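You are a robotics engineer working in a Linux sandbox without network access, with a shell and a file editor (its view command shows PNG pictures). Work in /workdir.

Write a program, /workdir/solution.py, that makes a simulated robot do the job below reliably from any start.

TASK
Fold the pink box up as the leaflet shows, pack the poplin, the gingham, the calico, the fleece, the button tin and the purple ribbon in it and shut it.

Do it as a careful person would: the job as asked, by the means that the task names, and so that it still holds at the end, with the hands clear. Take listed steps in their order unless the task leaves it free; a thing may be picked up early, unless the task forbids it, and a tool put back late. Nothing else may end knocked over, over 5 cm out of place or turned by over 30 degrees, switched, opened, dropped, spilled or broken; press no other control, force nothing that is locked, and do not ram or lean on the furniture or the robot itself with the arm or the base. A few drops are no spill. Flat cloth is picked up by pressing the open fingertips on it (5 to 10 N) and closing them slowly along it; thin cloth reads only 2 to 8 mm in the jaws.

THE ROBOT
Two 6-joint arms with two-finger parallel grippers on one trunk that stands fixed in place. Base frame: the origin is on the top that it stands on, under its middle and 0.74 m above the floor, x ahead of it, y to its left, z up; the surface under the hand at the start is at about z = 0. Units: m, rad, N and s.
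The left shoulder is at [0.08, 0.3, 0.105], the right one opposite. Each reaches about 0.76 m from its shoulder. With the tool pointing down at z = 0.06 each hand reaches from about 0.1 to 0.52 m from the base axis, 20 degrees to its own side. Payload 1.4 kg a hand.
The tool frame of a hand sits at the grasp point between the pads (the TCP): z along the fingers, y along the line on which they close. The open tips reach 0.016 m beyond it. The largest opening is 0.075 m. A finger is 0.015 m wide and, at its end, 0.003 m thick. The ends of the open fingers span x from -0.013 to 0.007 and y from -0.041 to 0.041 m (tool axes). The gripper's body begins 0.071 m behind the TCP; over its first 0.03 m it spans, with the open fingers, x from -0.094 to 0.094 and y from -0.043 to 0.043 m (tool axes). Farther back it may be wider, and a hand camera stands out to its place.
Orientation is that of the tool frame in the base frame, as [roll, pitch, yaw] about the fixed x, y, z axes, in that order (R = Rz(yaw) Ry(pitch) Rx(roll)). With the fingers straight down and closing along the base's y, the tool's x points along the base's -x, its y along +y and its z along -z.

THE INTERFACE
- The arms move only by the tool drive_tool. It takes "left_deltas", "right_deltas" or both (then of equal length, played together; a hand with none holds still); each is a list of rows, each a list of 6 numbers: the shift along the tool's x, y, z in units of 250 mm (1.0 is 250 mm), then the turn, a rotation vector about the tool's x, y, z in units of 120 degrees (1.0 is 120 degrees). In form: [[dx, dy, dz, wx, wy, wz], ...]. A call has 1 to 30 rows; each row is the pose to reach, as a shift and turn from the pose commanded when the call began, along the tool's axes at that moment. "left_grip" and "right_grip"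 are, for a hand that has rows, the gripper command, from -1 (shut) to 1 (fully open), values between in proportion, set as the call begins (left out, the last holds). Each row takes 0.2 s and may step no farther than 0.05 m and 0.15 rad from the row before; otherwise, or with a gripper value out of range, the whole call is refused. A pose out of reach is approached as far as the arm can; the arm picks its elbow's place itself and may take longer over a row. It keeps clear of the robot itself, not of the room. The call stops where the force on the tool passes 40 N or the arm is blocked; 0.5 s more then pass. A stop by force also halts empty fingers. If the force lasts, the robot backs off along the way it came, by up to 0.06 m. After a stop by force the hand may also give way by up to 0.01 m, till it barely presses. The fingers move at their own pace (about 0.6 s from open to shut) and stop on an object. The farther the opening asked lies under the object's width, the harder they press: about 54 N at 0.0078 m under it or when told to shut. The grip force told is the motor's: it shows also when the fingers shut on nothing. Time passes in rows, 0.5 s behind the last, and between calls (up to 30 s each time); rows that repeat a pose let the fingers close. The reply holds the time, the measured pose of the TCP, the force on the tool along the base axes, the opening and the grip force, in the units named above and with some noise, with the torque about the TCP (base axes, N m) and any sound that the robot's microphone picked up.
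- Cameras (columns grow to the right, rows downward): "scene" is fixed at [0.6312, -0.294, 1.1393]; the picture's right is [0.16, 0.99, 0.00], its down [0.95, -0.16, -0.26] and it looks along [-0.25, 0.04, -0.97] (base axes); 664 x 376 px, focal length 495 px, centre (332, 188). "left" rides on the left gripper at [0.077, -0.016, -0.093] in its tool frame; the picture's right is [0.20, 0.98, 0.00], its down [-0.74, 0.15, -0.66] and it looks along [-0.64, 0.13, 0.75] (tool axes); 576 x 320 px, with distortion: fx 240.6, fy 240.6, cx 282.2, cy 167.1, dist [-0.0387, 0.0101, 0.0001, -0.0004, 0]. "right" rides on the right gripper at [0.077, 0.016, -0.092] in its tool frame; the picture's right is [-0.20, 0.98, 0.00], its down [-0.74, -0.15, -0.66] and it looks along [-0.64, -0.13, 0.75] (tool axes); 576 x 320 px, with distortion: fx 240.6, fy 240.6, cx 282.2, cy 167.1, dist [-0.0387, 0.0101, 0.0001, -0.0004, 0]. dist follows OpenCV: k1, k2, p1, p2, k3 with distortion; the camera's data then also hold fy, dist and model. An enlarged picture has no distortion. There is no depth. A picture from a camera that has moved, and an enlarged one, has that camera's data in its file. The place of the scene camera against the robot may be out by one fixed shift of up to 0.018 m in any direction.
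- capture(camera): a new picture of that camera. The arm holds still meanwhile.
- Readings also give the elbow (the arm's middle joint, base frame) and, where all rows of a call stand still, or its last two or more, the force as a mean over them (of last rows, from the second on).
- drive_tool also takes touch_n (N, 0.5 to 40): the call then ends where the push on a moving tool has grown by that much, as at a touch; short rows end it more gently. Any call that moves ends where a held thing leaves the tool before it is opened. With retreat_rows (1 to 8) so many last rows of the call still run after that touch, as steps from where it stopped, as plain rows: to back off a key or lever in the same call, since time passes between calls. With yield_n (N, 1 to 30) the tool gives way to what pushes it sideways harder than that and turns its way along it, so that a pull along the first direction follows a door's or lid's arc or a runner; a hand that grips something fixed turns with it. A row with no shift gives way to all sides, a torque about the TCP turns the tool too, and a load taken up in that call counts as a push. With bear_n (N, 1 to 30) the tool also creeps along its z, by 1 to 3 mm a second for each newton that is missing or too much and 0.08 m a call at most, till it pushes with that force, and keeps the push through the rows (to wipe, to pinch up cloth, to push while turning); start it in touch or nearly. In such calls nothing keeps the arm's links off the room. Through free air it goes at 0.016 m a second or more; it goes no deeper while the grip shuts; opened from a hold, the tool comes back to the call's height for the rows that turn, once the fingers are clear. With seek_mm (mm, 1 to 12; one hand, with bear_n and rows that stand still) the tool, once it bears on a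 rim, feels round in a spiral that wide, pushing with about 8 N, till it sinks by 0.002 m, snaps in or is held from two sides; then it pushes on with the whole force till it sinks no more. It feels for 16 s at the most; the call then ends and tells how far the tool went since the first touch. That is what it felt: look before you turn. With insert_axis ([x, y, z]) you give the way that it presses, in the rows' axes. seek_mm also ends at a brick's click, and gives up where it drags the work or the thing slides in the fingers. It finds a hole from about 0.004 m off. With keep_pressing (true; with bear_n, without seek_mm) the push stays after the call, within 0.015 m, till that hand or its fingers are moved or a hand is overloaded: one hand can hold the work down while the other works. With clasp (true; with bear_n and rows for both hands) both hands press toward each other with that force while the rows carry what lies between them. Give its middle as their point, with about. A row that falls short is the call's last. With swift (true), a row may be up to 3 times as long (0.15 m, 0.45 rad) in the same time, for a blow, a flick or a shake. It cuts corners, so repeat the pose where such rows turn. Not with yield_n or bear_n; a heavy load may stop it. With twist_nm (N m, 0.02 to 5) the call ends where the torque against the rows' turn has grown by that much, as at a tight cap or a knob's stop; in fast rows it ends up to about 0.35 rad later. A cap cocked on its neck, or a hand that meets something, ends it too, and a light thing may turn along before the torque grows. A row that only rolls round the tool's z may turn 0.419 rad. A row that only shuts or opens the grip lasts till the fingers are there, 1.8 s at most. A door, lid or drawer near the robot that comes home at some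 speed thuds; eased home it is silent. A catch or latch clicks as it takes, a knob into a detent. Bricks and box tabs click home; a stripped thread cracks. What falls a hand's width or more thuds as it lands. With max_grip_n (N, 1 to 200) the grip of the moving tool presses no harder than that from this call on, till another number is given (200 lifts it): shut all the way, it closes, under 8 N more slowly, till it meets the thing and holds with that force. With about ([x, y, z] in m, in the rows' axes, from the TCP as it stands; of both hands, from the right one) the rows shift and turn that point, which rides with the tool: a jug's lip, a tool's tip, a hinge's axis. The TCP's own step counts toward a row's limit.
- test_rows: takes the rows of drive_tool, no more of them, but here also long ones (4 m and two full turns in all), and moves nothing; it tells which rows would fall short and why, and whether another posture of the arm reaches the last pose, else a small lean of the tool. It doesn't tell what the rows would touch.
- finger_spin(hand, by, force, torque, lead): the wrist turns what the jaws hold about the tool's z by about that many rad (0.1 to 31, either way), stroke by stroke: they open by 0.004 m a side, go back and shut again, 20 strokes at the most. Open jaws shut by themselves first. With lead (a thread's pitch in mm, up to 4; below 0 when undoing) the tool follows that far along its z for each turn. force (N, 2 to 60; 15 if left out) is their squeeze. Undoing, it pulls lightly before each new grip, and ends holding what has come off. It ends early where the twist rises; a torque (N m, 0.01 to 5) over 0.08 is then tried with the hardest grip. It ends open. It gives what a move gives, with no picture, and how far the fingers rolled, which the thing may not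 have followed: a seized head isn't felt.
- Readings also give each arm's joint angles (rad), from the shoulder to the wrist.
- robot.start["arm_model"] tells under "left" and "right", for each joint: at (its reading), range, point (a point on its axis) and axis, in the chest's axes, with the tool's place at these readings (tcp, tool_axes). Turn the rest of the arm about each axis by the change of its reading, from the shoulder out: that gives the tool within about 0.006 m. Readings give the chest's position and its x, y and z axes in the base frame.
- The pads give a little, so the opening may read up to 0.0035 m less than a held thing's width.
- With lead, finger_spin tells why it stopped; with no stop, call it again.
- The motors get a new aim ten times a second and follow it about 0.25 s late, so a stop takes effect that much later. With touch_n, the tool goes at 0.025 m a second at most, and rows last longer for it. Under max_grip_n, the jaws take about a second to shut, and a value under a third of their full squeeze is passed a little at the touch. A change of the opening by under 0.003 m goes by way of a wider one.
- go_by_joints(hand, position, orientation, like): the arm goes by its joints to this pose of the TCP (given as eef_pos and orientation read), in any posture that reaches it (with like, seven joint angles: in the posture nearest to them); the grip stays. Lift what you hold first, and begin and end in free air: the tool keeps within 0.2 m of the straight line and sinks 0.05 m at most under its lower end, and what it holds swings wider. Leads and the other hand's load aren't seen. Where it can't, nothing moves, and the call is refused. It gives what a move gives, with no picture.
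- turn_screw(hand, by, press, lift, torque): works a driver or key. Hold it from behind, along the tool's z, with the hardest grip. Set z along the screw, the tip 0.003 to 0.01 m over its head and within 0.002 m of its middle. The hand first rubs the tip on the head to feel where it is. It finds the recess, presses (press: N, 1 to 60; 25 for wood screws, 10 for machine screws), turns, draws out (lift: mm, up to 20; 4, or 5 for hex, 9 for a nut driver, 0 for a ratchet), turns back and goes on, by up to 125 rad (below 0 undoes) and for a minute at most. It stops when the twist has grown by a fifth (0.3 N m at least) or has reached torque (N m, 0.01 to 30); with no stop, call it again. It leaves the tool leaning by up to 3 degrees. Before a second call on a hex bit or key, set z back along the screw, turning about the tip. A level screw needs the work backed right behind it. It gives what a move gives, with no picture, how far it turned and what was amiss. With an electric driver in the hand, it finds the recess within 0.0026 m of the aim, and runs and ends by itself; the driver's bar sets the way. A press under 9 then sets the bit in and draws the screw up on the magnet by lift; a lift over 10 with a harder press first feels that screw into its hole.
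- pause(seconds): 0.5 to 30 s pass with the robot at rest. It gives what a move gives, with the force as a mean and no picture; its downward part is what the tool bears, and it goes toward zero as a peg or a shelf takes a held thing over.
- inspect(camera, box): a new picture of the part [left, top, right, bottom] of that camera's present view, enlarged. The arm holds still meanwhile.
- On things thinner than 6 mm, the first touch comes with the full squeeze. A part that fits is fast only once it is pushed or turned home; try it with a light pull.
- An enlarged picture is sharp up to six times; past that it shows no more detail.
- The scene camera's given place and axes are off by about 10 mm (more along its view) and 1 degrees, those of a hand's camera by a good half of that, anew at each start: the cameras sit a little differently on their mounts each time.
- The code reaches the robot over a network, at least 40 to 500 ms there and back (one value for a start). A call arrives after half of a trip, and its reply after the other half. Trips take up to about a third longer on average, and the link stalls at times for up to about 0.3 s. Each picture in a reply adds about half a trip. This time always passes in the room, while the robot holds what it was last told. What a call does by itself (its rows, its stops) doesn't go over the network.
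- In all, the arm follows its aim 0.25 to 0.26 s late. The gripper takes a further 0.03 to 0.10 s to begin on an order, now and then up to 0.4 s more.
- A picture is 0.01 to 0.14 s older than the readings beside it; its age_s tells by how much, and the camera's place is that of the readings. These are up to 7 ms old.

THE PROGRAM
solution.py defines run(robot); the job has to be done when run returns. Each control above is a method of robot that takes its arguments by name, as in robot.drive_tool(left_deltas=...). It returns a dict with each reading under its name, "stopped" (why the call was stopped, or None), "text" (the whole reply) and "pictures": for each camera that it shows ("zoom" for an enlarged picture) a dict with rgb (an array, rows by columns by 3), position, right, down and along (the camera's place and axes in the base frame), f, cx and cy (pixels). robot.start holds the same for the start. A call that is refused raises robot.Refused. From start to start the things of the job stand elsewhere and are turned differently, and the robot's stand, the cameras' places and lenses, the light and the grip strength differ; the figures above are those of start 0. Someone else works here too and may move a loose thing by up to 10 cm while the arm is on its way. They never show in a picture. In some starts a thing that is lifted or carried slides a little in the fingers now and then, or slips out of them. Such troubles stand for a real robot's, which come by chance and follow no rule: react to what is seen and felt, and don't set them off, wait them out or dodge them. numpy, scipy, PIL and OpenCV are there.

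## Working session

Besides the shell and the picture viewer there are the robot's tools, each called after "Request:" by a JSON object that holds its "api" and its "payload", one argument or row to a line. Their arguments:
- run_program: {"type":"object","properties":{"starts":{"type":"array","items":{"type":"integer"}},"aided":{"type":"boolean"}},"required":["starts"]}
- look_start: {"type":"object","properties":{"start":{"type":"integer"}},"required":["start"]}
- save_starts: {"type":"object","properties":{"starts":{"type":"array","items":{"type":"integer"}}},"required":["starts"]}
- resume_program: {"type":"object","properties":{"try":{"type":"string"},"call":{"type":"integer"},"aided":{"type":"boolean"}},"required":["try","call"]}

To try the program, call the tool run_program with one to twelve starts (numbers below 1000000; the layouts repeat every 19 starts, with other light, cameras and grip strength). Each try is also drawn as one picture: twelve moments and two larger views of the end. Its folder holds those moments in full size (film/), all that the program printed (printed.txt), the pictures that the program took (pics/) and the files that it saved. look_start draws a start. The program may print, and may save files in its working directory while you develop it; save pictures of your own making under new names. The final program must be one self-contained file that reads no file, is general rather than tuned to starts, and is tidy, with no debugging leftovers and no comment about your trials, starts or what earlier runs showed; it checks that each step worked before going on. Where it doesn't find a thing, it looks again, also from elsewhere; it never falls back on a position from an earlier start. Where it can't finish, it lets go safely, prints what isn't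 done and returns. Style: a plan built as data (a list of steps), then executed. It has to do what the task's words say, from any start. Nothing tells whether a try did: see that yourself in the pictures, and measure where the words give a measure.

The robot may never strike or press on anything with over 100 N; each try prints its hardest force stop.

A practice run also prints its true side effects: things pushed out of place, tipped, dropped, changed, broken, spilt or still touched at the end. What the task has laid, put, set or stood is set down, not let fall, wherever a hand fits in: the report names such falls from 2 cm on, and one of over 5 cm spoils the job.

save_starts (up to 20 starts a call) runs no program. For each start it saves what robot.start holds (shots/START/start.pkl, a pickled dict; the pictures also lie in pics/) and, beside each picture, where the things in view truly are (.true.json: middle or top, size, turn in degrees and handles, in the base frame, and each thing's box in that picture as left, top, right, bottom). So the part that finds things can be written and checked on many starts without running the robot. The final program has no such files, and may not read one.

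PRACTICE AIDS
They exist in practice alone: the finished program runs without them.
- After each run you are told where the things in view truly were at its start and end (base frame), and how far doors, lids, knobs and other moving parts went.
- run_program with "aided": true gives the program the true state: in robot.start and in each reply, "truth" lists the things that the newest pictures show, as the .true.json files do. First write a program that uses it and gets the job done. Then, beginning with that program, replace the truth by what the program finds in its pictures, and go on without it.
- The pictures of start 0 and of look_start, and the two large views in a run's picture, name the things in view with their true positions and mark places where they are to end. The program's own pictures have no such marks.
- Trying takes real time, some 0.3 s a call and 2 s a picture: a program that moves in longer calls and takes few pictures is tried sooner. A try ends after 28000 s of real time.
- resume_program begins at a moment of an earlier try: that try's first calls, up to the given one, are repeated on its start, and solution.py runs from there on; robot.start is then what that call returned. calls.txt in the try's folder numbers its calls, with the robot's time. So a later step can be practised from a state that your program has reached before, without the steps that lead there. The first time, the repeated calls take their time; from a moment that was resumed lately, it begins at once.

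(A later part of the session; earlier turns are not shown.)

```bash
cd /workdir && for f in z6 z7 p0 p2 p3 p5 q2; do echo "#### $f"; cat old/$f.py; done | cut -c1-260
```

```text
#### z6
def lidf(j,th,**an): return j.box.changed({'back wall':min(th,90),'lid':max(0,th-90),**an}).frames()
def corner(R,n,y): return mm(7 if R[:,0]@n>0 else -13,y,16)
def rep(j,tag,pairs,cam):
    j.body.picture(); j.body.picture(cam)
    for arm,T in pairs: show(arm,tag,T); Spy.fresh=set()
def swing(j,top=138):
    b=j.body; B=j.box.T; a0=j.box.angles['back wall']; L,Rr=j.left,j.right
    hold=lambda o,d: pose(B[:3,1]*.003)@j.on_panel(j.box.changed({'front wall':89.5}),'front wall',50+(d-24)*.8,d,o[0]*o[1],o[1])
    o=j.choose(L,[(l,f) for l in (-52,52) for f in (1,-1) if hold((l,f),24)[:3,2]@B[:3,0]>0],lambda o:[hold(o,70),hold(o,24)]); log('# hold',o,apply(inv(B)@hold(o,24),TIP),hold(o,24)[:3,0])
    def hook(lam,th,off=0,up=0,f=0,fr=0):
        F=lidf(j,th)['lid']; R=B[:3,:3]@rot(X*lam[0])@rot(Z*lam[1])@DOWN; y=25*np.sign(R[:,1]@B[:3,1])
        p=apply(F,mm(0,230,0)) if th>90+lam[0] else apply(F,mm(0,244,0))+R[:,2]*.014
        return Rr.pressing(tip_at(p+B[:3,0]*.065+B[:3,1]*off*MM+Z*up*MM,R,mm(0,y,16)),F[:3,2]*f-F[:3,1]*fr,mm(0,y,16))
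    way=lambda l:[hook(l,a0,20,60),hook(l,a0,20)]+[hook(l,th,f=.6*min(1,(th-a0)/50),fr=.8*(th>130)) for th in np.linspace(a0,top,12)]
    l=j.choose(Rr,[(l,s) for l in (10,15,20,25,30) for s in (0,180)],way,.08); log('# hook',l); w=way(l)
    b.travel(Rr,w[0],gap=50,above=165)
    b.travel(L,hold(o,70),gap=30); b.move(L,[hold(o,24)],step=15); b.grip(L,0); show(L,'hold')
    b.move(Rr,w[1:],step=15,rest=1); rep(j,'up',[(Rr,hook(l,top))],Rr)
    b.grip(L,24); b.move(L,[hold(o,60),pose(B[:3,:3]@mm(-80,0,20))@hold(o,60)],step=15); rep(j,'free',[(Rr,hook(l,top))],L)
def wings(j,t0=138,t1=163,F=4.5,G=35):
    b=j.body; B=j.box.T; L,Rr=j.left,j.right
    def st(arm,o,th,g,f=0,up=0,out=0,fn=0):
        s=-1 if arm is L else 1; Fr=lidf(j,th)['lid']; J=Fr[:3,:3]@vec(-s*np.cos(28*DEG),0,-np.sin(28*DEG))
        D=B[:3,:3]@rot(X*o[0])@-Z; z=unit(D-J*(D@J)); R=np.c_[np.cross(J*o[1],z),J*o[1],z]
        T=tip_at(apply(Fr,mm(s*(63.5+out),212,0))+Z*up*MM,R,corner(R,Fr[:3,2],o[1]*g/2))
        return arm.pressing(T,-B[:3,0]*s*f+Fr[:3,2]*fn)
    os_={a.side:j.choose(a,[(l,f) for l in (-10,0,10,20,30) for f in (1,-1)],lambda o:[st(a,o,t0,70,up=40),st(a,o,t0,G,F),st(a,o,t1,G,F)],.08) for a in b.arms}; log('#',os_)
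    one=lambda a,*p,**k: st(a,os_[a.side],*p,**k); at=lambda *p,**k:[one(a,*p,**k) for a in b.arms]
    b.move(L,[one(L,t0,70,up=15,out=90),one(L,t0,70,up=15),one(L,t0,70,fn=.4)],step=15,gap=70,rest=1)
    b.move(Rr,[b.within_reach(Rr,pose(Z*.035)@Rr.goal)],step=10); rep(j,'left holds',[(L,one(L,t0,70))],L)
    b.travel(Rr,one(Rr,t0,70,up=40,out=10),gap=70,above=150); b.move(Rr,[one(Rr,t0,70)],step=12,rest=1); rep(j,'both',zip(b.arms,at(t0,70)),L)
    gr=lambda g:dict(left_grip=2*g/OPEN-1,right_grip=2*g/OPEN-1)
    for g,f in ((60,0),(52,.2),(45,.45),(40,.7),(G,1)): b.move_together(b.arms,[at(t0,g,F*f,fn=.4)],rest=1,**gr(g))
    rep(j,'squeezed',zip(b.arms,at(t0,G)),L)
    for th in (150,t1): b.move_together(b.arms,[at(th,G,F,fn=.5)],step=6,rest=1); rep(j,th,zip(b.arms,at(th,G)),L)
    b.move_together(b.arms,[at(t1,50,0,fn=.5)],rest=2,**gr(50)); rep(j,'opened',zip(b.arms,at(t1,50)),L)
    b.robot.pause(seconds=10)
    b.move_together(b.arms,[at(t1,50,up=15),at(t1,50,up=60,out=10)],step=8); rep(j,'off',[(L,None)],L)
    b.robot.pause(seconds=30); rep(j,'30 s',[(L,None)],L)
PLAN[43:]=[(swing,),(wings,)]
#### z7
def meet(j,ways):
    k={a.side+'_deltas':[np.r_[T[:3,3]/.25,rotvec(T[:3,:3])/120].tolist() for T in [inv(a.command)@a.chain(a.joints(T))[2] for T in w]] for a,w in ways}
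    r=j.body.robot.r.test_rows(**k); return r
def scan(j):
    b=j.body; B=j.box.T; L,Rr=j.left,j.right
    def hook(lam,th,x,tilt):
        F=lidf(j,th)['lid']; R=B[:3,:3]@rot(Y*tilt)@rot(X*lam[0])@rot(Z*lam[1])@DOWN; y=25*np.sign(R[:,1]@B[:3,1])
        return b.within_reach(Rr,tip_at(apply(F,mm(x,230,0)),R,mm(0,y,16)))
    H={'fw%d%d'%(l,f):j.on_panel(j.box,'front wall',55,24,l*f,f) for l in (45,55) for f in (1,-1)}
    H.update({'ls%d'%f:j.on_panel(j.box,'left side',38,24,45*f,f) for f in (1,-1)})
    b.travel(Rr,hook((15,180),50,60,0),above=150)
    for n,h in H.items():
        if L.slack(h)<0: log(n,'unreachable'); continue
        out=[]
        for sp in (180,0):
            for x,tilt in ((20,0),(65,0),(65,20)):
                ths=list(range(50,146,8)); W=[hook((15,sp),t,x,tilt) for t in ths]
                if min(Rr.slack(T) for T in W)<0: out.append('x'); continue
                pre=Rr.swing_to(Rr.goal,W[0])[::4]; pl=L.swing_to(L.goal,h); pl=[pl[int(i)] for i in np.linspace(0,len(pl)-1,12)]; pre=(pre+[W[0]]*12)[:12]
                r=meet(j,[(L,pl+[h]*len(W)),(Rr,pre+W)]); t=r['text']
                import re; m=re.search(r'row (\d+)',t); out.append((50+8*(int(m[1])-13)) if m else 'ok')
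        log(n,h[:3,0],out)
    log(r['text'][:500],list(r))
PLAN[43:]=[(scan,)]
#### p0
import sys; sys.path.insert(0,'/workdir/dev')
from st import *
import json
j=state('053',504)
for a in j.body.arms: a.base=np.eye(4); a.offset=np.zeros(6)
G=['poplin','gingham','calico','fleece','button tin','purple ribbon']
for s in range(19):
    T={}
    for f in glob.glob(f'/workdir/shots/{s}/pics/*.true.json'):
        d=json.load(open(f)); d=d if isinstance(d,list) else d['things']
        for t in d: T[t['name']]=t
    if not all(g in T for g in G): print(s,'missing',[g for g in G if g not in T])
    c=np.mean([T[g]['centre'] for g in G if g in T],0); yaw=np.median([T[g]['yaw'] for g in G if g in T])
    ext=.11*(abs(np.cos(yaw*DEG))+abs(np.sin(yaw*DEG))); B=flat(.26,c[1]-ext-.115,270)
    out=[]
    for g,slot in zip(G[:4],[(58,5,3),(0,5,3),(58,5,19),(0,5,19)]):
        if g not in T: continue
        P=flat(*T[g]['centre'][:2],T[g]['yaw'])@pose(Z*.008)
        def best(arm,S):
            r=[]
            for lean in range(-40,41,10):
              for f in (0,180):
                for f2 in (0,180):
                    H=tip_at(Z*.004,rot(Z*f)@rot(Y*lean)@DOWN); Q=B@pose(mm(*S),rot(Z*(90+f2)))
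                    r.append((min(arm.slack(pose(Z*u)@W@H) for W,u in ((P,0),(P,.04),(Q,0),(Q,.048-Q[2,3]))),-abs(lean)))
            ok=[l for s_,l in r if s_>.06]
            return '%2d'%-max(ok) if ok else ' -'
        out.append('R%s L%s rel%s'%(best(j.right,slot),best(j.left,slot),best(j.left,(-58,5,3))))
    print(s,c[:2].round(2),yaw,'ybox %.2f'%B[1,3],' | '.join(out))
#### p2
def lid_at(j,th,bw=None,**an):
    a0=j.box.angles['back wall']; bw=min(88,a0+.55*(th-a0)) if bw is None else bw
    return j.box.changed({'back wall':bw,'lid':th-bw,**an}).frames()
def st(j,arm,o,th,g,f=0,up=0,out=0,fn=0,back=0,lam=None):
    B=j.box.T; s=-1 if arm is j.left else 1; Fr=lid_at(j,th)['lid']; Fo=lid_at(j,max(th,138))['lid']
    lam=np.interp(th,[110,138],[o[2],o[0]]) if lam is None else lam
    J=Fo[:3,:3]@vec(-s*np.cos(28*DEG),0,-np.sin(28*DEG))
    D=B[:3,:3]@rot(X*lam)@-Z; z=unit(D-J*(D@J)); R=np.c_[np.cross(J*o[1],z),J*o[1],z]
    k=np.clip((th-lam-85)/30,0,1)
    p=(1-k)*(apply(Fr,mm(s*68,244,0))+z*.016)+k*apply(Fr,mm(s*63.5,212,0))
    T=tip_at(p+B[:3,:3]@mm(s*out,back,up),R,corner(R,Fo[:3,2],o[1]*g/2))
    return arm.pressing(T,-B[:3,0]*s*f+Fr[:3,2]*fn)
def rep(j,tag,pairs,*cams):
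    j.body.picture()
    for c in cams: j.body.picture(c)
    for arm,T in pairs: show(arm,tag,T); Spy.fresh=set()
gr=lambda g:dict(left_grip=2*g/OPEN-1,right_grip=2*g/OPEN-1)
def swing2(j,t0=138):
    b=j.body; a0=j.box.angles['back wall']+j.box.angles['lid']
    way=lambda a,o:[st(j,a,o,a0,75,up=48,back=8),st(j,a,o,a0,75,back=8)]+[st(j,a,o,th,75,fn=.35*min(1,(th-a0)/60)) for th in np.linspace(a0,t0,14)]
    j.os={a.side:j.choose(a,[(l,f,l2) for l2 in (0,10,15,20,25,30,35,40,45) for l in (0,10) for f in (1,-1)],lambda o:way(a,o)+[st(j,a,o,t0,35,4.5),st(j,a,o,165,35,4.5)],.06) for a in b.arms}; log('#',j.os)
    w=[way(a,j.os[a.side]) for a in b.arms]
    for a,ww in zip(b.arms,w): b.travel(a,ww[0],gap=75)
    w=list(zip(*w)); b.move_together(b.arms,w[:3],step=15,rest=1); rep(j,'hooked',zip(b.arms,w[2]),j.left)
    b.move_together(b.arms,w[3:11],step=12,rest=1); rep(j,'half',zip(b.arms,w[10]),j.left)
    b.move_together(b.arms,w[11:],step=12,rest=1); rep(j,'up',zip(b.arms,w[-1]),j.left)
def wings2(j,t0=138,t1=163,F=4.5,G=35):
    b=j.body; L=j.left
    at=lambda *p,**k:[st(j,a,j.os[a.side],*p,**k) for a in b.arms]
    for g,f in ((60,0),(52,.2),(45,.45),(40,.7),(G,1)): b.move_together(b.arms,[at(t0,g,F*f,fn=.35)],rest=1,**gr(g))
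    rep(j,'squeezed',zip(b.arms,at(t0,G)),L)
    for th in (150,t1): b.move_together(b.arms,[at(th,G,F,fn=.5)],step=6,rest=1); rep(j,th,zip(b.arms,at(th,G)),L)
    b.move_together(b.arms,[at(t1,50,0,fn=.5)],rest=2,**gr(50)); rep(j,'opened',zip(b.arms,at(t1,50)),L)
    b.robot.pause(seconds=10)
    b.move_together(b.arms,[at(t1,50,up=15),at(t1,50,up=60,out=10)],step=8); rep(j,'off',[(L,None)],L)
    b.robot.pause(seconds=30); rep(j,'30 s',[(L,None)],L)
PLAN[49:]=[(swing2,),(wings2,)]
#### p3
def swing3(j,t0=132,t1=140):
    b=j.body; B=j.box.T; L,Rr=j.left,j.right; a0=j.box.angles['back wall']+j.box.angles['lid']
    def hold(l,d,f=0): R=B[:3,:3]@rot(X*l)@axes_along(-Z,Y); return L.pressing(tip_at(apply(B,mm(-62,-65,42.5))-R[:,2]*d*MM,R,mm(-13,0,9)),-Z*f)
    l=j.choose(L,(30,35,40),lambda l:[hold(l,0,5),hold(l,40)],.06); log('# hold',l,L.slack(hold(l,0)))
    way=lambda a,o:[st(j,a,o,a0,75,up=55,back=20),st(j,a,o,a0,75,back=20)]+[st(j,a,o,th,75,fn=.7*min(1,(th-a0)/60)) for th in np.linspace(a0,t1,14)]
    end=lambda a,o:[st(j,a,o,t1,75,up=30),st(j,a,o,t0,35,4.5),st(j,a,o,165,35,4.5)]
    opts=[(l,f,l2) for l2 in (0,10,15,20,25,30,35,40,45) for l in (0,10) for f in (-1,1)]
    j.os={'left':j.choose(L,opts,lambda o:end(L,o),.06),'right':j.choose(Rr,opts,lambda o:way(Rr,o)+end(Rr,o),.06)}; log('#',j.os)
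    for th in (60,90,110,125,140):
        bw=min(88,a0+.55*(th-a0)); bx=j.box.changed({'back wall':bw,'lid':th-bw}); log('#',th,clash(L,hold(l,0),50,bx,('wall top','inner wall','front wall')),clash(Rr,st(j,Rr,j.os['right'],th,75),75,bx),clash(L,st(j,L,j.os['left'],th,75),75,bx))
    w=way(Rr,j.os['right']); b.travel(Rr,w[0],gap=75)
    b.travel(L,hold(l,40),gap=50); b.move(L,[hold(l,0),hold(l,0,5)],step=12,rest=1); show(L,'hold',hold(l,0))
    b.move(Rr,w[1:],step=12,rest=1); rep(j,'up',[(Rr,st(j,Rr,j.os['right'],t1,75))],L)
    o=j.os['left']; out=pose(B[:3,:3]@mm(-130,0,10))
    b.move(L,[hold(l,0),hold(l,40),out@hold(l,40)],step=15); rep(j,'free',[(Rr,st(j,Rr,j.os['right'],t1,75))],L)
    b.move(L,L.swing_to(L.goal,st(j,L,o,t1,75,up=20,out=100))+[st(j,L,o,t1,75,up=20),st(j,L,o,t1,75)],gap=75,step=20)
    at=[st(j,a,j.os[a.side],t0,75,fn=.35) for a in b.arms]
    b.move_together(b.arms,[at],step=8,rest=1); rep(j,'both',zip(b.arms,at),L)
PLAN[49:]=[(swing3,),(wings2,132)]
#### p5
def cage(j,arm,o,th,bw,ph,al,f=0,fz=.25,out=0,up=0,u=216):
    B=j.box.T; s=-1 if arm is j.left else 1; Fr=lid_at(j,th,bw)['lid']; c,n=np.cos(ph*DEG),np.sin(ph*DEG)
    x,d=96.8+31.3*c+1.5*n+out,1.5+31.3*n-1.5*c; dt=75*np.sin(al*DEG)
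    J=Fr[:3,:3]@vec(-s*np.cos(al*DEG),0,-np.sin(al*DEG)); D=B[:3,:3]@rot(X*o[0])@-Z; z=unit(D-J*(D@J)); R=np.c_[np.cross(J*o[1],z),J*o[1],z]
    p=apply(Fr,mm(s*(x-(dt-d)*np.tan(al*DEG)),u,dt))
    return arm.pressing(tip_at(p+Z*up*MM,R,corner(R,Fr[:3,2],-o[1]*37.5)),-B[:3,0]*s*f-Z*fz,mm(0,-o[1]*37.5,8))
def wings3(j,t0=134,t1=157):
    b=j.body; L=j.left; bias={a.side:np.zeros(6) for a in b.arms}
    def go(th,bw,ph,al,f,tag=1,servo=0,**k):
        want=[cage(j,a,j.os[a.side],th,bw,ph,al,0,0,**k) for a in b.arms]
        b.move_together(b.arms,[[a.true_pose(a.joints(cage(j,a,j.os[a.side],th,bw,ph,al,f,**k))+bias[a.side]) for a in b.arms]],step=5,turn=2,rest=1)
        for a,T in zip(b.arms,want): bias[a.side]+=servo*(a.joints(T)-a.joints(a.now))
        if tag: rep(j,(th,ph,al),zip(b.arms,want),L,j.right)
    go(147,88,50,25,0,0,.6,out=8); go(147,88,50,25,0,1,.4,out=6); go(147,86,55,25,1.8); go(138,80,62,28,2); go(135,78,75,31,2.2); go(t0,78,88,33,2.5,0); go(t0,78,99,33,2.8); go(145,84,99,33,2.8,0); go(t1,88,99,33,2.8)
    go(t1,88,90,30,0,out=12); go(163,88,90,27,0,0,out=16); b.robot.pause(seconds=10)
    go(163,88,90,27,0,out=16,up=50); b.robot.pause(seconds=30); rep(j,'30 s',[(L,None)],L,j.right)
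PLAN[50:]=[(wings3,)]
#### q2
def holder(j,l,d,f=0,x=-62,y=-65,tool=mm(-13,0,9)): B=j.box.T; R=B[:3,:3]@rot(X*l)@axes_along(-Z,Y); return j.left.pressing(tip_at(apply(B,mm(x,y,42.5))-R[:,2]*d*MM,R,tool),-Z*f)
def swing4(j,t1=147):
    b=j.body; B=j.box.T; L,Rr=j.left,j.right; a0=j.box.angles['back wall']+j.box.angles['lid']
    l=j.choose(L,(30,35,40),lambda l:[holder(j,l,0,5),holder(j,l,40)],.06); log('# hold',l,L.slack(holder(j,l,0)))
    cg=lambda a,o,fz=.6,**k: cage(j,a,o,t1,88,50,25,0,fz,**{'out':8,**k})
    way=lambda a,o:[st(j,a,o,a0,75,up=55,back=20),st(j,a,o,a0,75,back=20)]+[st(j,a,o,th,75,fn=.7*min(1,(th-a0)/60)) for th in np.linspace(a0,135,13)]+[cg(a,o)]
    end=lambda a,o:[cg(a,o,up=30),cage(j,a,o,134,78,99,33,2.8),cage(j,a,o,157,88,99,33,2.8)]
    opts=[(l,f,l2) for l2 in (0,10,15,20,25,30,35,40,45) for l in (0,10) for f in (-1,1)]
    j.os={'left':j.choose(L,opts,lambda o:end(L,o),.06),'right':j.choose(Rr,opts,lambda o:way(Rr,o)+end(Rr,o),.06)}; log('#',j.os)
    w=way(Rr,j.os['right']); b.travel(Rr,w[0],gap=75)
    b.travel(L,holder(j,l,40),gap=50); b.move(L,[holder(j,l,0),holder(j,l,0,5)],step=12,rest=1); show(L,'hold',holder(j,l,0))
    b.move(Rr,w[1:],step=12,rest=1); rep(j,'up',[(Rr,cg(Rr,j.os['right'],0))],L)
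    o=j.os['left']; out=pose(B[:3,:3]@mm(-130,0,10))
    b.move(L,[holder(j,l,0),holder(j,l,40),out@holder(j,l,40)],step=15); rep(j,'free',[(Rr,cg(Rr,j.os['right'],0))],L)
    b.move(L,L.swing_to(L.goal,cg(L,o,0,up=20,out=110))+[cg(L,o,0,up=20),cg(L,o,0)],gap=75,step=20)
    rep(j,'both',[(a,cg(a,j.os[a.side],0)) for a in b.arms],L)
def wings4(j,t0=134,t1=157):
    b=j.body; L=j.left; j.bias=bias={a.side:np.zeros(6) for a in b.arms}
    go=lambda *a,**k:cgo(j,*a,**k)
    go(147,88,50,25,0,0,.6,out=8); go(147,88,50,25,0,1,.4,out=6); go(147,86,55,25,1.8,0); go(138,80,62,28,2,0); go(135,78,75,31,2.2,0); go(t0,78,88,33,2.5,0); go(t0,78,99,33,2.8); go(145,82,99,33,2.8,0); go(t1,84,99,33,2.8)
def cgo(j,th,bw,ph,al,f,tag=1,servo=0,**k):
    b=j.body; want=[cage(j,a,j.os[a.side],th,bw,ph,al,0,**{**k,'fz':0}) for a in b.arms]
    b.move_together(b.arms,[[a.true_pose(a.joints(cage(j,a,j.os[a.side],th,bw,ph,al,f,**k))+j.bias[a.side]) for a in b.arms]],step=5,turn=2,rest=1)
    for a,T in zip(b.arms,want): j.bias[a.side]+=servo*(a.joints(T)-a.joints(a.now))
    if tag: rep(j,(th,ph,al),zip(b.arms,want),j.left,j.right)
def push(j):
    go=lambda *a,**k:cgo(j,*a,**k); b=j.body
    go(159,84,90,28,0,0,out=12,fz=1)
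    for th,fz in ((164,1.2),(168,1.3),(172,1.4),(180,1.6),(180,3)): go(th,84,90,24,0,out=14,fz=fz)
    b.robot.pause(seconds=15)
    go(180,88,90,24,0,out=16,up=50); b.robot.pause(seconds=30); rep(j,'30 s',[(j.left,None)],j.left,j.right)
PLAN[36:]=[(pack,'poplin',(58,5,3)),(pack,'gingham',(0,5,3)),(pack,'calico',(58,5,19)),(pack,'fleece',(0,5,19)),(pack,'button tin',(-58,-20,3)),(pack,'purple ribbon',(-58,32,3)),(swing4,),(wings4,),(push,)]
```

```bash
cd /workdir && for r in 050 051 052 ; do echo "## $r"; (cat runs/${r}*/log.txt 2>/dev/null || cat runs/${r}*/printed.txt) | tail -8 | cut -c1-220; done; echo "## 067"; cat runs/067*/log.txt | tail -30 | cut -c1-200
```

```text
## 050
press r tip [ -1.8 -49.8  42.5] err [-1.8  1.7 -0.6] [ 0.5  0.1 -0.1] F [-0.6 -0.5  7.6] M [0.17 0.02 0.04] gap 32.9 T[[0.34, -0.201, 0.002] 159.0 0] LS88 RS91 FW89 WT82 IW97 LBE83 RBE88 BW29
press r tip [ -1.8 -49.4  41.3] err [-1.8  2.1 -1.8] [ 0.6  0.2 -0.1] F [-1.2 -1.3 14. ] M [ 0.29 -0.02  0.04] gap 32.7 T[[0.34, -0.201, 0.002] 159.0 0] LS88 RS91 FW89 WT84 IW95 LBE83 RBE88 BW29
wait r tip [ -1.7 -49.4  41.2] err [-1.7  2.2 -1.9] [ 0.6  0.2 -0.1] F [-1.1 -1.2 13.8] M [ 0.29 -0.03  0.03] gap 32.7 T[[0.34, -0.201, 0.002] 159.0 0] LS89 RS91 FW89 WT85 IW94 LBE83 RBE88 BW29
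wait r tip [ -1.6 -49.3  41.2] err [-1.7  2.2 -1.9] [ 0.6  0.2 -0.2] F [-0.9 -1.  13.8] M [ 0.3  -0.    0.03] gap 32.7 T[[0.339, -0.201, 0.002] 159.0 0] LS89 RS91 FW89 WT85 IW94 LBE83 RBE88 BW29
== done 42 shut call 544 t 1041.5
free T[[0.339, -0.201, 0.002] 159.0 0] LS89 RS91 FW89 WT85 IW94 LBE83 RBE88 BW29
30 s T[[0.339, -0.201, 0.002] 159.0 0] LS89 RS91 FW89 WT85 IW94 LBE83 RBE88 BW29
== done 43 let call 554 t 1080.0
## 051
press r tip [ -0.5 -50.2  47. ] err [-0.5  1.3  3.8] [ 0.1  0.3 -0.1] F [-0.9 -0.9  8.6] M [ 0.21 -0.    0.04] gap 32.9 T[[0.35, -0.177, 0.002] 155.0 0] LS89 RS89 FW89 WT82 LID87 LW89 RW89 FL22
press r tip [ -0.9 -49.5  44.4] err [-0.9  2.   1.2] [ 0.2  0.4 -0.2] F [-1.  -0.6 14.7] M [ 0.26 -0.01  0.02] gap 32.9 T[[0.35, -0.177, 0.002] 155.0 0] LS89 RS89 FW89 WT82 LID88 LW89 RW89 FL10
wait r tip [ -0.8 -49.4  44.2] err [-0.8  2.1  1. ] [ 0.2  0.4 -0.2] F [-0.7 -0.6 14.5] M [ 0.29 -0.03 -0.01] gap 32.9 T[[0.35, -0.177, 0.002] 155.0 0] LS89 RS89 FW89 WT83 LID88 LW89 RW89 FL9
wait r tip [ -0.8 -49.4  44.2] err [-0.8  2.1  1. ] [ 0.2  0.4 -0.2] F [-0.6 -0.5 14.6] M [ 0.29 -0.04  0.04] gap 32.9 T[[0.35, -0.177, 0.002] 155.0 0] LS89 RS89 FW89 WT83 LID88 LW89 RW89 FL8
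== done 42 shut call 545 t 1047.5
free T[[0.351, -0.175, 0.002] 155.0 0] LS89 RS89 FW89 WT83 RBE89 BW81 LID67 LW89 RW89 FL28
30 s T[[0.351, -0.175, 0.002] 155.0 0] LS89 RS89 FW89 WT83 RBE89 BW81 LID67 LW89 RW89 FL28
== done 43 let call 555 t 1086.3
## 052
(176, 42) r tip [  0.2 -43.5  52.7] err [0.1 2.2 2.4] [ 0.5  0.4 -0.1] F [-0.3  0.   3. ] M [ 0.13 -0.03 -0.01] gap 42.3 T[[0.346, -0.185, 0.002] 155.0 0] LS88 RS89 FW89 WT82 BW91 LID84 LW89 RW89 FL46
(180, 42) r tip [  0.5 -44.2  50.2] err [0.5 1.8 6.6] [-0.3  0.1  0. ] F [-0.6  0.3  5.9] M [0.2  0.03 0.03] gap 42.6 T[[0.346, -0.185, 0.002] 155.0 0] LS89 RS89 FW89 WT82 BW91 LID85 LW89 RW89 FL36
press r tip [  0.2 -43.6  48.1] err [0.2 2.4 4.6] [ 0.1  0.3 -0.1] F [-0.4  0.2  8.6] M [ 0.21 -0.03  0.01] gap 42.3 T[[0.346, -0.185, 0.002] 155.0 0] LS89 RS89 FW89 WT82 BW91 LID86 LW89 RW89 FL28
press r tip [ -0.7 -42.5  44.8] err [-0.7  3.5  1.3] [ 0.3  0.4 -0.2] F [-0.5 -0.5 14.1] M [ 0.33 -0.04  0.  ] gap 42.3 T[[0.346, -0.185, 0.002] 155.0 0] LS89 RS89 FW89 WT82 BW90 LID88 LW89 RW89 FL10
== done 42 shut call 562 t 1051.0
free T[[0.354, -0.168, 0.002] 155.0 0] LS89 RS89 FW89 WT82 RBE88 BW78 LID65 LW89 RW89 FL29
30 s T[[0.354, -0.168, 0.002] 155.0 0] LS89 RS89 FW89 WT82 RBE88 BW78 LID65 LW89 RW89 FL29
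== done 43 let call 572 t 1089.9
## 067
== done 41 pack call 526 t 1075.7
# hold 30 0.26
# {'left': (0, -1, 0), 'right': (0, 1, 10)}
hold l tip [-61.8 -54.2  41.9] err [ 0.2 -4.  -1. ] [-0.8  0.  -0. ] F [ 0.  -0.3  4.5] M [-0.04 -0.09 -0.03] gap 50.4 T[[0.281, -0.188, 0.002] -95.0 0] LS88 LFE90 FW89 WT82 IW97 LBE82 RW50 FL89
up r tip [89.9 -3.8 88.2] err [-0.5 12.9  2.5] [ 2.4  0.7 -0.8] F [0.2 1.9 1.9] M [ 0.02  0.08 -0.06] gap 75.0 T[[0.281, -0.188, 0.002] -95.0 0] LS88 RS88 LFE90 FW89 WT82 IW97 LW49 RW49 FL89
free r tip [89.9 -4.1 88. ] err [-0.6 12.6  2.3] [ 2.4  0.7 -0.8] F [0.3 1.5 1.7] M [ 0.01  0.06 -0.06] gap 75.0 T[[0.281, -0.188, 0.002] -95.0 0] RS88 WT82 IW97 RBE90 LID50 LW48 RW48 FL89
both l tip [-89.6 -13.8  92.7] err [0.9 2.9 6.9] [ 0.7 -0.8  0.1] F [-0.1  0.1  0.6] M [-0.03  0.02  0.03] gap 75.0 T[[0.279, -0.187, 0.002] -95.0 0] LS88 RS88 LFE90 LBE90 RBE90 LID51 LW47 RW47 FL89
both r tip [89.6 -6.4 87.6] err [-0.9 10.3  1.8] [ 1.9  0.7 -0.8] F [0.3 1.1 1.2] M [ 0.02  0.07 -0.05] gap 74.7 
== done 42 swing4 call 545 t 1118.5
(147, 50, 25) l tip [-88.9 -16.   86.2] err [-0.4  0.8  0.5] [ 0.2 -0.2 -0. ] F [-0.4 -0.1  0.1] M [-0.01  0.01 -0.  ] gap 75.0 T[[0.267, -0.187, 0.002] -97.0 0] LS88 RS88 LFE90 RFE90 WT82 IW97 RBE90 
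(147, 50, 25) r tip [ 88.6 -16.6  84.8] err [ 0.2  0.2 -0.9] [-0.1  0.3 -0.3] F [0.3 0.8 0.5] M [ 0.03  0.02 -0.04] gap 74.7 
(134, 99, 33) l tip [-66.7  -1.2  97.1] err [-7.1 -0.1 -5.1] [-0.4  1.4  0.3] F [-4.1 -0.7 -0.4] M [-0.04 -0.03  0.02] gap 75.0 T[[0.266, -0.186, 0.002] -98.0 0] LS88 RS88 LFE90 RFE90 WT82 BW86 LID43 
(134, 99, 33) r tip [62.7 -5.2 99.9] err [ 3.1 -4.1 -2.4] [-0.9 -0.7  0.1] F [3.8 0.4 1.1] M [ 0.01 -0.06 -0.  ] gap 75.0 
(157, 99, 33) l tip [-57.9 -17.6  62.1] err [ 0.5  4.7 -1.7] [0.4 0.4 0.8] F [-2.5  0.9  0.3] M [ 0.   -0.14  0.1 ] gap 75.0 T[[0.271, -0.19, 0.004] -101.0 2] LS88 RS88 LFE90 RFE90 FW89 WT82 IW97 RBE9
(157, 99, 33) r tip [ 60.4 -28.   64. ] err [ 2.1 -5.7  0.1] [-0.9 -0.9  0.4] F [ 2.9 -0.   1.8] M [-0.01 -0.14  0.02] gap 75.0 
== done 43 wings4 call 570 t 1140.5
(164, 90, 24) l tip [-75.3 -22.2  57.2] err [4.6 0.6 1.3] [-0.  -0.8  0.4] F [ 0.1 -0.4  0.8] M [-0.   -0.07  0.02] gap 75.0 T[[0.267, -0.188, 0.002] -101.0 0] LS88 RS88 LFE90 RFE90 FW89 WT82 IW97 LBE
(164, 90, 24) r tip [ 76.9 -28.2  56.6] err [-3.  -5.3  0.6] [-1.   0.9 -0.1] F [-0.3 -0.1  1. ] M [-0.03  0.12  0.02] gap 75.0 
(168, 90, 24) l tip [-76.  -23.   50.7] err [3.7 0.7 2.2] [ 0.  -0.6  0.4] F [ 0.8 -0.3  1.3] M [ 0.01 -0.01  0.01] gap 75.0 T[[0.267, -0.188, 0.002] -101.0 0] LS88 RS88 LFE90 RFE90 FW89 WT82 IW97 LBE
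(168, 90, 24) r tip [ 77.6 -28.9  50.2] err [-2.2 -5.2  1.7] [-1.   0.6 -0.2] F [-0.3  0.2  1.1] M [-0.03  0.06  0.02] gap 74.7 
(172, 90, 24) l tip [-75.7 -23.1  47.3] err [3.8 0.9 6.2] [ 0.3 -1.   0.3] F [-0.8 -0.   3. ] M [ 0.01 -0.09  0.01] gap 75.0 T[[0.267, -0.188, 0.002] -101.0 0] LS88 RS88 LFE90 RFE90 FW89 WT82 IW97 LBE
(172, 90, 24) r tip [ 77.8 -28.3  46.5] err [-1.7 -4.3  5.5] [-0.8  0.7 -0.4] F [ 1.5 -0.3  5.9] M [0.01 0.24 0.01] gap 75.0 
(180, 90, 24) l tip [-73.2 -24.6  45.3] err [ 5.9 18.5 19. ] [ 2.3 -2.9  2.1] F [-3.6  2.6  8.4] M [-0.06 -0.31  0.14] gap 75.0 T[[0.267, -0.188, 0.001] -101.0 0] LS88 RS88 LFE90 RFE90 FW89 WT85 IW94 
(180, 90, 24) r tip [ 77.1 -27.2  44.8] err [-2.  15.8 18.5] [ 3.5  2.  -2. ] F [ 8.6  3.  17.4] M [-0.15  0.65 -0.07] gap 74.7 
(180, 90, 24) l tip [-73.4 -25.   44.9] err [ 5.7 18.1 18.7] [ 2.2 -2.9  2.2] F [-3.9  3.3  9.8] M [-0.07 -0.38  0.09] gap 75.0 T[[0.267, -0.188, 0.001] -101.0 0] LS88 RS88 LFE90 RFE90 FW89 WT87 IW92 
(180, 90, 24) r tip [ 77.  -27.3  44.5] err [-2.1 15.7 18.2] [ 3.6  2.  -1.7] F [ 8.9  2.2 18.9] M [-0.11  0.7  -0.07] gap 74.7 
(180, 90, 24) l tip [-83.1 -28.5  70. ] err [-2.  -2.7 -6.4] [-0.4  0.9  0.2] F [-0.5 -0.3 -0.1] M [0.01 0.   0.02] gap 75.0 T[[0.259, -0.184, 0.002] -102.0 0] LS89 RS89 LFE90 RFE90 FW89 WT88 IW90 LBE
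(180, 90, 24) r tip [ 80.  -31.4  75.9] err [-1.  -5.7 -0.5] [-0.9 -0.1  0.5] F [-0.1 -0.3 -0.3] M [-0.03  0.02  0.05] gap 74.7 
30 s l tip [-83.  -27.9  70.6] err [-0.5  0.3 -1.7] [0.2 0.  0.2] F [-0.4 -0.  -0.6] M [0. 0. 0.] gap 75.0 T[[0.259, -0.184, 0.002] -102.0 0] LS89 RS89 LFE90 RFE90 FW89 WT88 IW90 LBE90 RBE90 BW91 LID7
== done 44 push call 615 t 1218.4
```

```bash
cd /workdir && ls -ld --time-style=+%H:%M runs/04[6-9]* runs/05* | awk '{print $6,$7}' | tr '\n' ' '; echo; cat old/z1.py old/z5.py | cut -c1-240; ls runs/053*/ | head -30; ls pics | head -50; cat runs/053*/printed.txt | head -20
```

```text
03:59 runs/046_start15 04:06 runs/047_start15 04:11 runs/048_start15 04:17 runs/049_start15 04:42 runs/050_start15 04:54 runs/051_start15 04:58 runs/052_start15 05:09 runs/053_start15 05:17 runs/054_start15 05:18 runs/055_start15 05:21 runs/056_start15 05:29 runs/057_start15 05:34 runs/058_start15 05:40 runs/059_start15 
def tipped(box,name,p):
    P=PANELS[name]; return Box(box.T@turned(P.crease,-P.axis*p),box.angles)
def bw(j,top=92,holds=(15,),t0=25,name='left side'):
    arm=j.right; b=j.body; s=PANELS[name].axis[1]
    def ps(f,p,d=15): return j.on_panel(tipped(j.box,'back wall',p),name,20*s,d,-t0*f*s,f)
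    ways=lambda o:([ps(o,0,55),ps(o,0)],[arm.pressing(ps(o,p),-Z*2*min(1,p/20)) for p in np.linspace(0,top,14)],[ps(o,p) for p in np.linspace(top,0,14)],[ps(o,0,55)])
    o=j.choose(arm,(1,-1),lambda o:sum(ways(o),[]),.1); w=ways(o); log('# bw',o)
    b.travel(arm,w[0][0],gap=30,above=45); b.move(arm,w[0],step=20)
    for h in holds:
        b.grip(arm,0); show(arm,'shut')
        b.move(arm,w[1],step=25,turn=6,rest=1); j.body.picture(); show(arm,'tipped',ps(o,top))
        for k in range(0,h,30): b.robot.pause(seconds=min(30,h-k))
        show(arm,'held',ps(o,top))
        b.move(arm,w[2],step=25,rest=1); b.grip(arm,30); seen(j,None,'after %d'%h)
    b.move(arm,w[3]); j.box.angles['back wall']=top*.5; view(j)
def at_crease(name,x,y,yaw): return flat(x,y,yaw)@pose(-PANELS[name].crease*vec(1,1,0))
def over(j,name,W,top=150,hold=15,d=19,L=31.5):
    arm=j.right; b=j.body; A=j.box.T; an=j.box.angles; a0=an[name]; p=an['back wall']; h=max(a0,30-p if name=='flap' else 30)
    def ways(o):
        ps=lambda t,q,a,d: j.on_panel(tipped(Box(between(A@pose(PANELS[name].crease),W@pose(PANELS[name].crease),t)@pose(-PANELS[name].crease),{**an,name:a}),'back wall',p*q),name,0,d,*o)
        d0=d-L*(1-np.cos((h-a0)*DEG))
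        return [ps(0,0,h,55),ps(0,0,h,d0)],[ps(0,0,h,d),ps(0,.3,55,d),ps(.3,.7,70,d),ps(.6,1,85,d),ps(1,1,min(top,105),d)]+[arm.pressing(ps(1,1,a,d),-Z) for a in np.linspace(min(115,top),top,5)],[ps(1,1,a,d) for a in np.linspace(top,.7*top+
    o=j.choose(arm,[(l*f2,f) for l in (0,5,10) for f2 in (1,-1) for f in (1,-1)],lambda o:sum(ways(o),[]),.08); w=ways(o); log('# over',o)
    b.travel(arm,w[0][0],gap=42,above=45); b.move(arm,w[0],step=15,rest=1); seen(j,arm,'in'); b.grip(arm,0); seen(j,arm); show(arm,'shut')
    b.move(arm,w[1],step=25,turn=6,rest=1); b.picture(); show(arm,'over'); seen(j,arm); b.robot.pause(seconds=hold)
    b.move(arm,w[2],rest=1); b.grip(arm,24); b.move(arm,w[3]); j.box=Box(W,{**an,name:.7*top-16}); view(j,15)
PLAN=[None]*22+[(carry,'left side',0,[flat(.36,-.34,155)]),(ear,'right back ear',150,88),(ear,'left back ear',150,88),(bw,36,(1,),10),
 (carry,'left side',0,[at_crease('flap',.26,-.5,128)]),(over,'flap',at_crease('flap',.28,-.5,152))]
def fix(j): j.box.angles.update({'left side':92,'right side':91})
PLAN=[None]*28+[(fix,),(carry,'left side',0,[at_crease('left wing',.27,-.36,68)]),(over,'left wing',at_crease('left wing',.29,-.36,103)),(fix,),
(carry,'left side',0,[at_crease("right wing",.27,-.32,114)]),(over,'right wing',at_crease('right wing',.29,-.29,72))]
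def wing_touch(j,B,arm,theta,w,o,off=0,f=0,fr=0,fn=0,bb=12,u=218):
    s=np.sign(B[1,0])*(1 if arm is j.left else -1); name='right wing' if s>0 else 'left wing'
    fs=Box(B,{**j.box.angles,'back wall':min(theta,90),'lid':max(0,theta-90),name:w}).frames()
    tilt,lean,spin=o
    R=B[:3,:3]@rot(X*lean)@rot(Y*s*tilt)@rot(Z*spin)@DOWN
    p=apply(fs[name],mm(s*(96.8+bb),u,0))+B[:3,0]*s*(off+2.5)*MM
    return arm.pressing(tip_at(p,R),-B[:3,0]*s*f-fs['lid'][:3,1]*fr+fs['lid'][:3,2]*fn)
def clasp(j,W=100,F=5):
    b=j.body; B=j.box.T; a0=j.box.angles['back wall']; opts={}
    for arm in b.arms:
        opts[arm.side]=j.choose(arm,[(t,l,sp) for l in (0,10,20,30,-10) for t in (35,45,55) for sp in (90,-90)],lambda o:[wing_touch(j,B,arm,th,W,o,off) for th in (a0,70,100,130,165) for off in (0,30)],.12)
    log('#',opts)
    at=lambda th,w,**k:[wing_touch(j,B,arm,th,w,opts[arm.side],**k) for arm in b.arms]
    def rep(th,w):
        b.picture(); b.picture(j.right)
        for arm,T in zip(b.arms,at(th,w)): show(arm,(th,w),T); Spy.fresh=set()
    for arm,T in zip(b.arms,at(a0,90,off=45)): b.travel(arm,b.within_reach(arm,pose(Z*.07)@T),gap=0,above=150); b.move(arm,[T])
    b.move_together(b.arms,[at(a0,90,off=25),at(a0,90,off=8,f=1.5),at(a0,W,f=F)],step=6,rest=1); rep(a0,W)
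    for th,fr in ((60,0),(80,.7),(95,1.2),(112,1.2),(128,.7),(140,.3),(152,0),(163,0)):
        b.move_together(b.arms,[at(t,W,f=F,fr=fr,fn=.45) for t in (th-8,th)],step=8,rest=1); rep(th,W)
    b.robot.pause(seconds=15)
    b.move_together(b.arms,[at(163,87,f=1,fn=.2),at(163,87,off=25)],step=6,rest=1); rep(163,87)
    b.robot.pause(seconds=30); rep(163,87)
PLAN=[None]*29+[(ease,),(carry,'left side',0,[at_crease('left wing',.27,-.36,68)]),(over,'left wing',at_crease('left wing',.29,-.36,103),100,1),(ease,),
(carry,'left side',0,[at_crease("right wing",.27,-.32,114)]),(over,'right wing',at_crease('right wing',.29,-.29,72),100,1),
(ease,),(carry,'left side',0,[flat(.36,-.31,130)]),(ease,),(bw,76,(10,),15),(ease,),(carry,'left side',0,[flat(.35,-.3,200)]),(ease,),(carry,'left side',0,[flat(.28,-.19,265)]),(clasp,)]
calls.txt
film
film.png
fit_0398.pkl
fit_0398_0.png
fit_0398_1.png
fit_0418.pkl
fit_0418_0.png
fit_0418_1.png
fit_0430.pkl
fit_0430_0.png
fit_0430_1.png
fit_0450.pkl
fit_0450_0.png
fit_0450_1.png
fit_0462.pkl
fit_0462_0.png
fit_0462_1.png
fit_0478.pkl
fit_0478_0.png
fit_0478_1.png
fit_0490.pkl
fit_0490_0.png
fit_0490_1.png
fit_0503.pkl
fit_0503_0.png
fit_0503_1.png
log.txt
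pics
printed.txt
a.png
b.png
hand.png
leaf.png
sheet0.png
sheet12.png
sheet18.png
sheet6.png
```

```bash
cd /workdir && cat runs/053*/log.txt | cut -c1-230 | sed 's/ M \[[^]]*\]//' | head -50
```

```text
resumed 050_start15/state_757.3_0.2954.pkl 757.3
== done 29 ease call 388 t 758.4
# carry (10, 1)
shut r tip [-101.9   -0.2   16. ] err [ 0.8 -0.2 -1.5] [-0.1 -0.2  0. ] F [-0.9 -0.4  0. ] gap 2.1 T[[0.394, -0.282, 0.006] 152.0 2] LS88 FW89 WT82 IW97 LBE81 RBE88 BW10
 fit 398 E[[ 471.62 -335.44   -0.09] 68.3 421] LS92 RS92 LFE86~3 RFE86~2 FW89 WT82~3 IW97~3 LBE81~3 RBE88~3 BW9 FL63~2 | T[[0.471, -0.334, 0.002] 68.0 0] LS88 WT82 LBE81 RBE88 BW9 FL60
== done 30 carry call 399 t 776.6
# over (10, 1)
in T[[0.471, -0.334, 0.002] 68.0 0] LS88 LBE81 RBE88 BW9 FL60
 T[[0.474, -0.333, 0.007] 67.0 3] LS88 LBE81 RBE88 BW10 LW28 FL60
shut r tip [-107.6  179.3   26.4] err [2.4 1.4 2.1] [ 0.5 -1.  -0.3] F [-0.4  0.4  0.5] gap 2.1 T[[0.474, -0.333, 0.007] 67.0 3] LS88 LBE81 RBE88 BW10 LW28 FL60
over r tip [-84.1 171.4  20.3] err [3.4 7.6 2.8] [ 1.6 -1.2 -1.1] F [ 1.3 -0.1  4.8] gap 1.8 T[[0.438, -0.218, 0.014] 102.0 9] LS88 LBE81 RBE88 BW10 LID-2 LW97 FL60
 T[[0.438, -0.218, 0.014] 102.0 9] LS88 LBE81 RBE88 BW10 LID-2 LW97 FL60
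 fit 418 E[[ 446.18 -223.39   -0.04] 102.9 398] LS91 RS95 LFE86~2 RFE86~2 FW89 WT82~3 IW97~3 LBE81~3 RBE88~3 BW9 LID-2 LW56~2 FL62~2 | T[[0.446, -0.223, 0.002] 102.0 0] RS91 WT82 LBE81 RBE88 BW10 LID-2 LW55 FL60
== done 31 over call 419 t 804.3
== done 32 ease call 420 t 805.4
# carry (20, 1)
shut r tip [-102.7    1.    18.6] err [-0.1  1.   1.1] [-0.  0.  0.] F [-0.   0.6  0.2] gap 2.1 T[[0.446, -0.223, 0.005] 102.0 2] LS88 FW89 WT82 IW97 LBE81 RBE88 BW9 LW55
 fit 430 E[[ 473.16 -332.99   -0.02] 114.3 453] LS89~2 RS93~2 LFE86~2 RFE86~2 FW89 WT82~3 IW97~3 LBE81~3 RBE88~3 BW9 LID-2 LW57~2 FL62~2 | T[[0.472, -0.333, 0.002] 114.0 0] RS91 WT82 IW97 LBE81 RBE88 BW9 LID-2 FL60
== done 33 carry call 431 t 821.1
# over (10, -1)
in T[[0.472, -0.333, 0.002] 114.0 0] RS91 LBE81 RBE88 BW9 LID-2 LW55 FL60
 T[[0.475, -0.334, 0.006] 115.0 3] RS91 LBE81 RBE88 BW10 LW55 RW29 FL60
shut r tip [109.6 178.1  25.1] err [-0.2  0.1  1.2] [ 0.2 -0.2  0.2] F [0.6 0.  0.5] gap 2.1 T[[0.475, -0.334, 0.006] 115.0 3] RS91 LBE81 RBE88 BW10 LW55 RW29 FL60
NOTE 439 right hand out of reach, approached as far as the arm can: row 4 (row 4: the arm would meet the robot's body; short by 0.002 m and 0.087 rad)
over r tip [108.4 177.7  29.9] err [0. 0. 0.] [0. 0. 0.] F [ 0.8 -1.   1.1] gap 2.1 T[[0.475, -0.334, 0.011] 115.0 5] RS91 LBE81 RBE88 BW10 LW55 RW36 FL60
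 T[[0.475, -0.334, 0.011] 115.0 5] RS91 LBE81 RBE88 BW10 LW55 RW36 FL60
 fit 450 E[[ 425.37 -444.14   -0.06] 71.2 373] LS92 RS94 LFE86~2 RFE86~2 FW88 WT82~3 IW97~3 LBE81~3 RBE88~3 BW9 LW54~3 RW46~2 FL62~2 | T[[0.424, -0.443, 0.002] 71.0 0] LS88 LBE81 RBE88 BW9 LW55 RW45 FL60
== done 34 over call 451 t 846.9
== done 35 ease call 452 t 848.0
# carry (10, 1)
shut r tip [-100.8    2.4    4.9] err [  1.8   2.4 -12.6] [ 1.  -1.1 -0.1] F [-0.   0.1 -0.1] gap 2.1 T[[0.424, -0.443, 0.008] 71.0 4] LS89 FW89 WT82 IW97 LBE81 RBE88 BW10 LW55
 fit 462 E[[ 363.06 -306.04   -0.06] 129.9 455] LS89~2 RS93~2 LFE86~2 RFE86~3 FW88 WT82~3 IW97~3 LBE81~3 RBE88~3 BW8 LID-2 LW56~2 RW45~3 FL64~2 | T[[0.362, -0.305, 0.002] 129.0 0] RS91 WT82 IW97 LBE81 RBE88 BW8 LID-2 RW45
== done 36 carry call 463 t 864.7
== done 37 ease call 464 t 865.8
# bw 1
shut r tip [-99.6  19.7   9. ] err [ 3.  -0.3 -7.4] [-0.4 -1.3 -0.4] F [-0.  -0.1  0.2] gap 2.1 T[[0.361, -0.303, 0.01] 129.0 5] LS90 FW89 WT82 IW97 LBE81 RBE88 BW9 LW55
tipped r tip [-101.1   70.9   54. ] err [ 1.4 -2.8 -1.2] [-1.  -1.1 -0.5] F [ 1.3 -0.5  4.1] gap 2.1 T[[0.314, -0.342, 0.074] 132.0 77] LS88 FW89 WT82 IW97 LBE88 RBE89 BW77 LW55
held r tip [-101.1   70.9   54. ] err [ 1.4 -2.8 -1.2] [-1.  -1.1 -0.5] F [ 1.3 -0.5  4.1] gap 2.1 T[[0.314, -0.342, 0.074] 132.0 77] LS88 FW89 WT82 IW97 LBE88 RBE89 BW77 LW55
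after 10 T[[0.36, -0.306, 0.002] 130.0 0] LS88 FW89 WT82 IW97 LBE83 RBE88 BW36 LW55
 fit 478 E[[ 361.1  -308.71   -0.17] 130.0 286] LS90~2 RS92~2 LFE89~3 RFE85~3 FW91 WT82~3 IW97~3 LBE83~3 RBE88~3 BW37 LW56~2 RW45~3 FL64~3 | T[[0.36, -0.306, 0.002] 130.0 0] LS88 LFE90 FW89 WT82 IW97 LBE83 BW36 LW55
== done 38 bw call 479 t 896.5
== done 39 ease call 480 t 897.5
# carry (0, 1)
shut r tip [-101.    -0.2   12.3] err [ 1.6 -0.2 -5.1] [-0.5 -1.4 -0. ] F [0.8 0.4 0.1] gap 2.1 T[[0.36, -0.306, 0.009] 130.0 4] LS89 LFE90 FW89 WT82 IW97 LBE83 BW35 LW55
 fit 490 E[[ 349.65 -296.98   -0.12] -160.1 343] LS95 RS93 LFE89~3 RFE85~3 FW91~2 WT82~3 IW97~3 LBE83~3 RBE88~3 BW35 LW57~2 RW46~3 FL64~3 | T[[0.349, -0.296, 0.002] -160.0 0] LS89 LFE90 FW89 WT82 IW97 LBE83 BW35 LW55
== done 40 carry call 491 t 912.4
== done 41 ease call 492 t 913.5
# carry (0, -1)
shut r tip [-103.4   -4.3   14.3] err [-0.8 -4.3 -3.2] [-1.5  0.2 -0. ] F [-0.3  0.   0.3] gap 2.1 T[[0.351, -0.296, 0.005] -160.0 2] LS88 LFE90 FW89 WT82 IW97 LBE83 BW34 LW55
 fit 503 E[[ 284.46 -185.97   -0.09] -95.3 500] LS90~2 RS92 LFE85 RFE85 FW89 WT82~3 IW97~3 LBE83~3 RBE89~3 BW33 LW59 RW47~2 FL64~3 | T[[0.284, -0.184, 0.002] -95.0 0] LS88 LFE90 FW89 WT82 IW97 LBE83 BW34 LW55
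```

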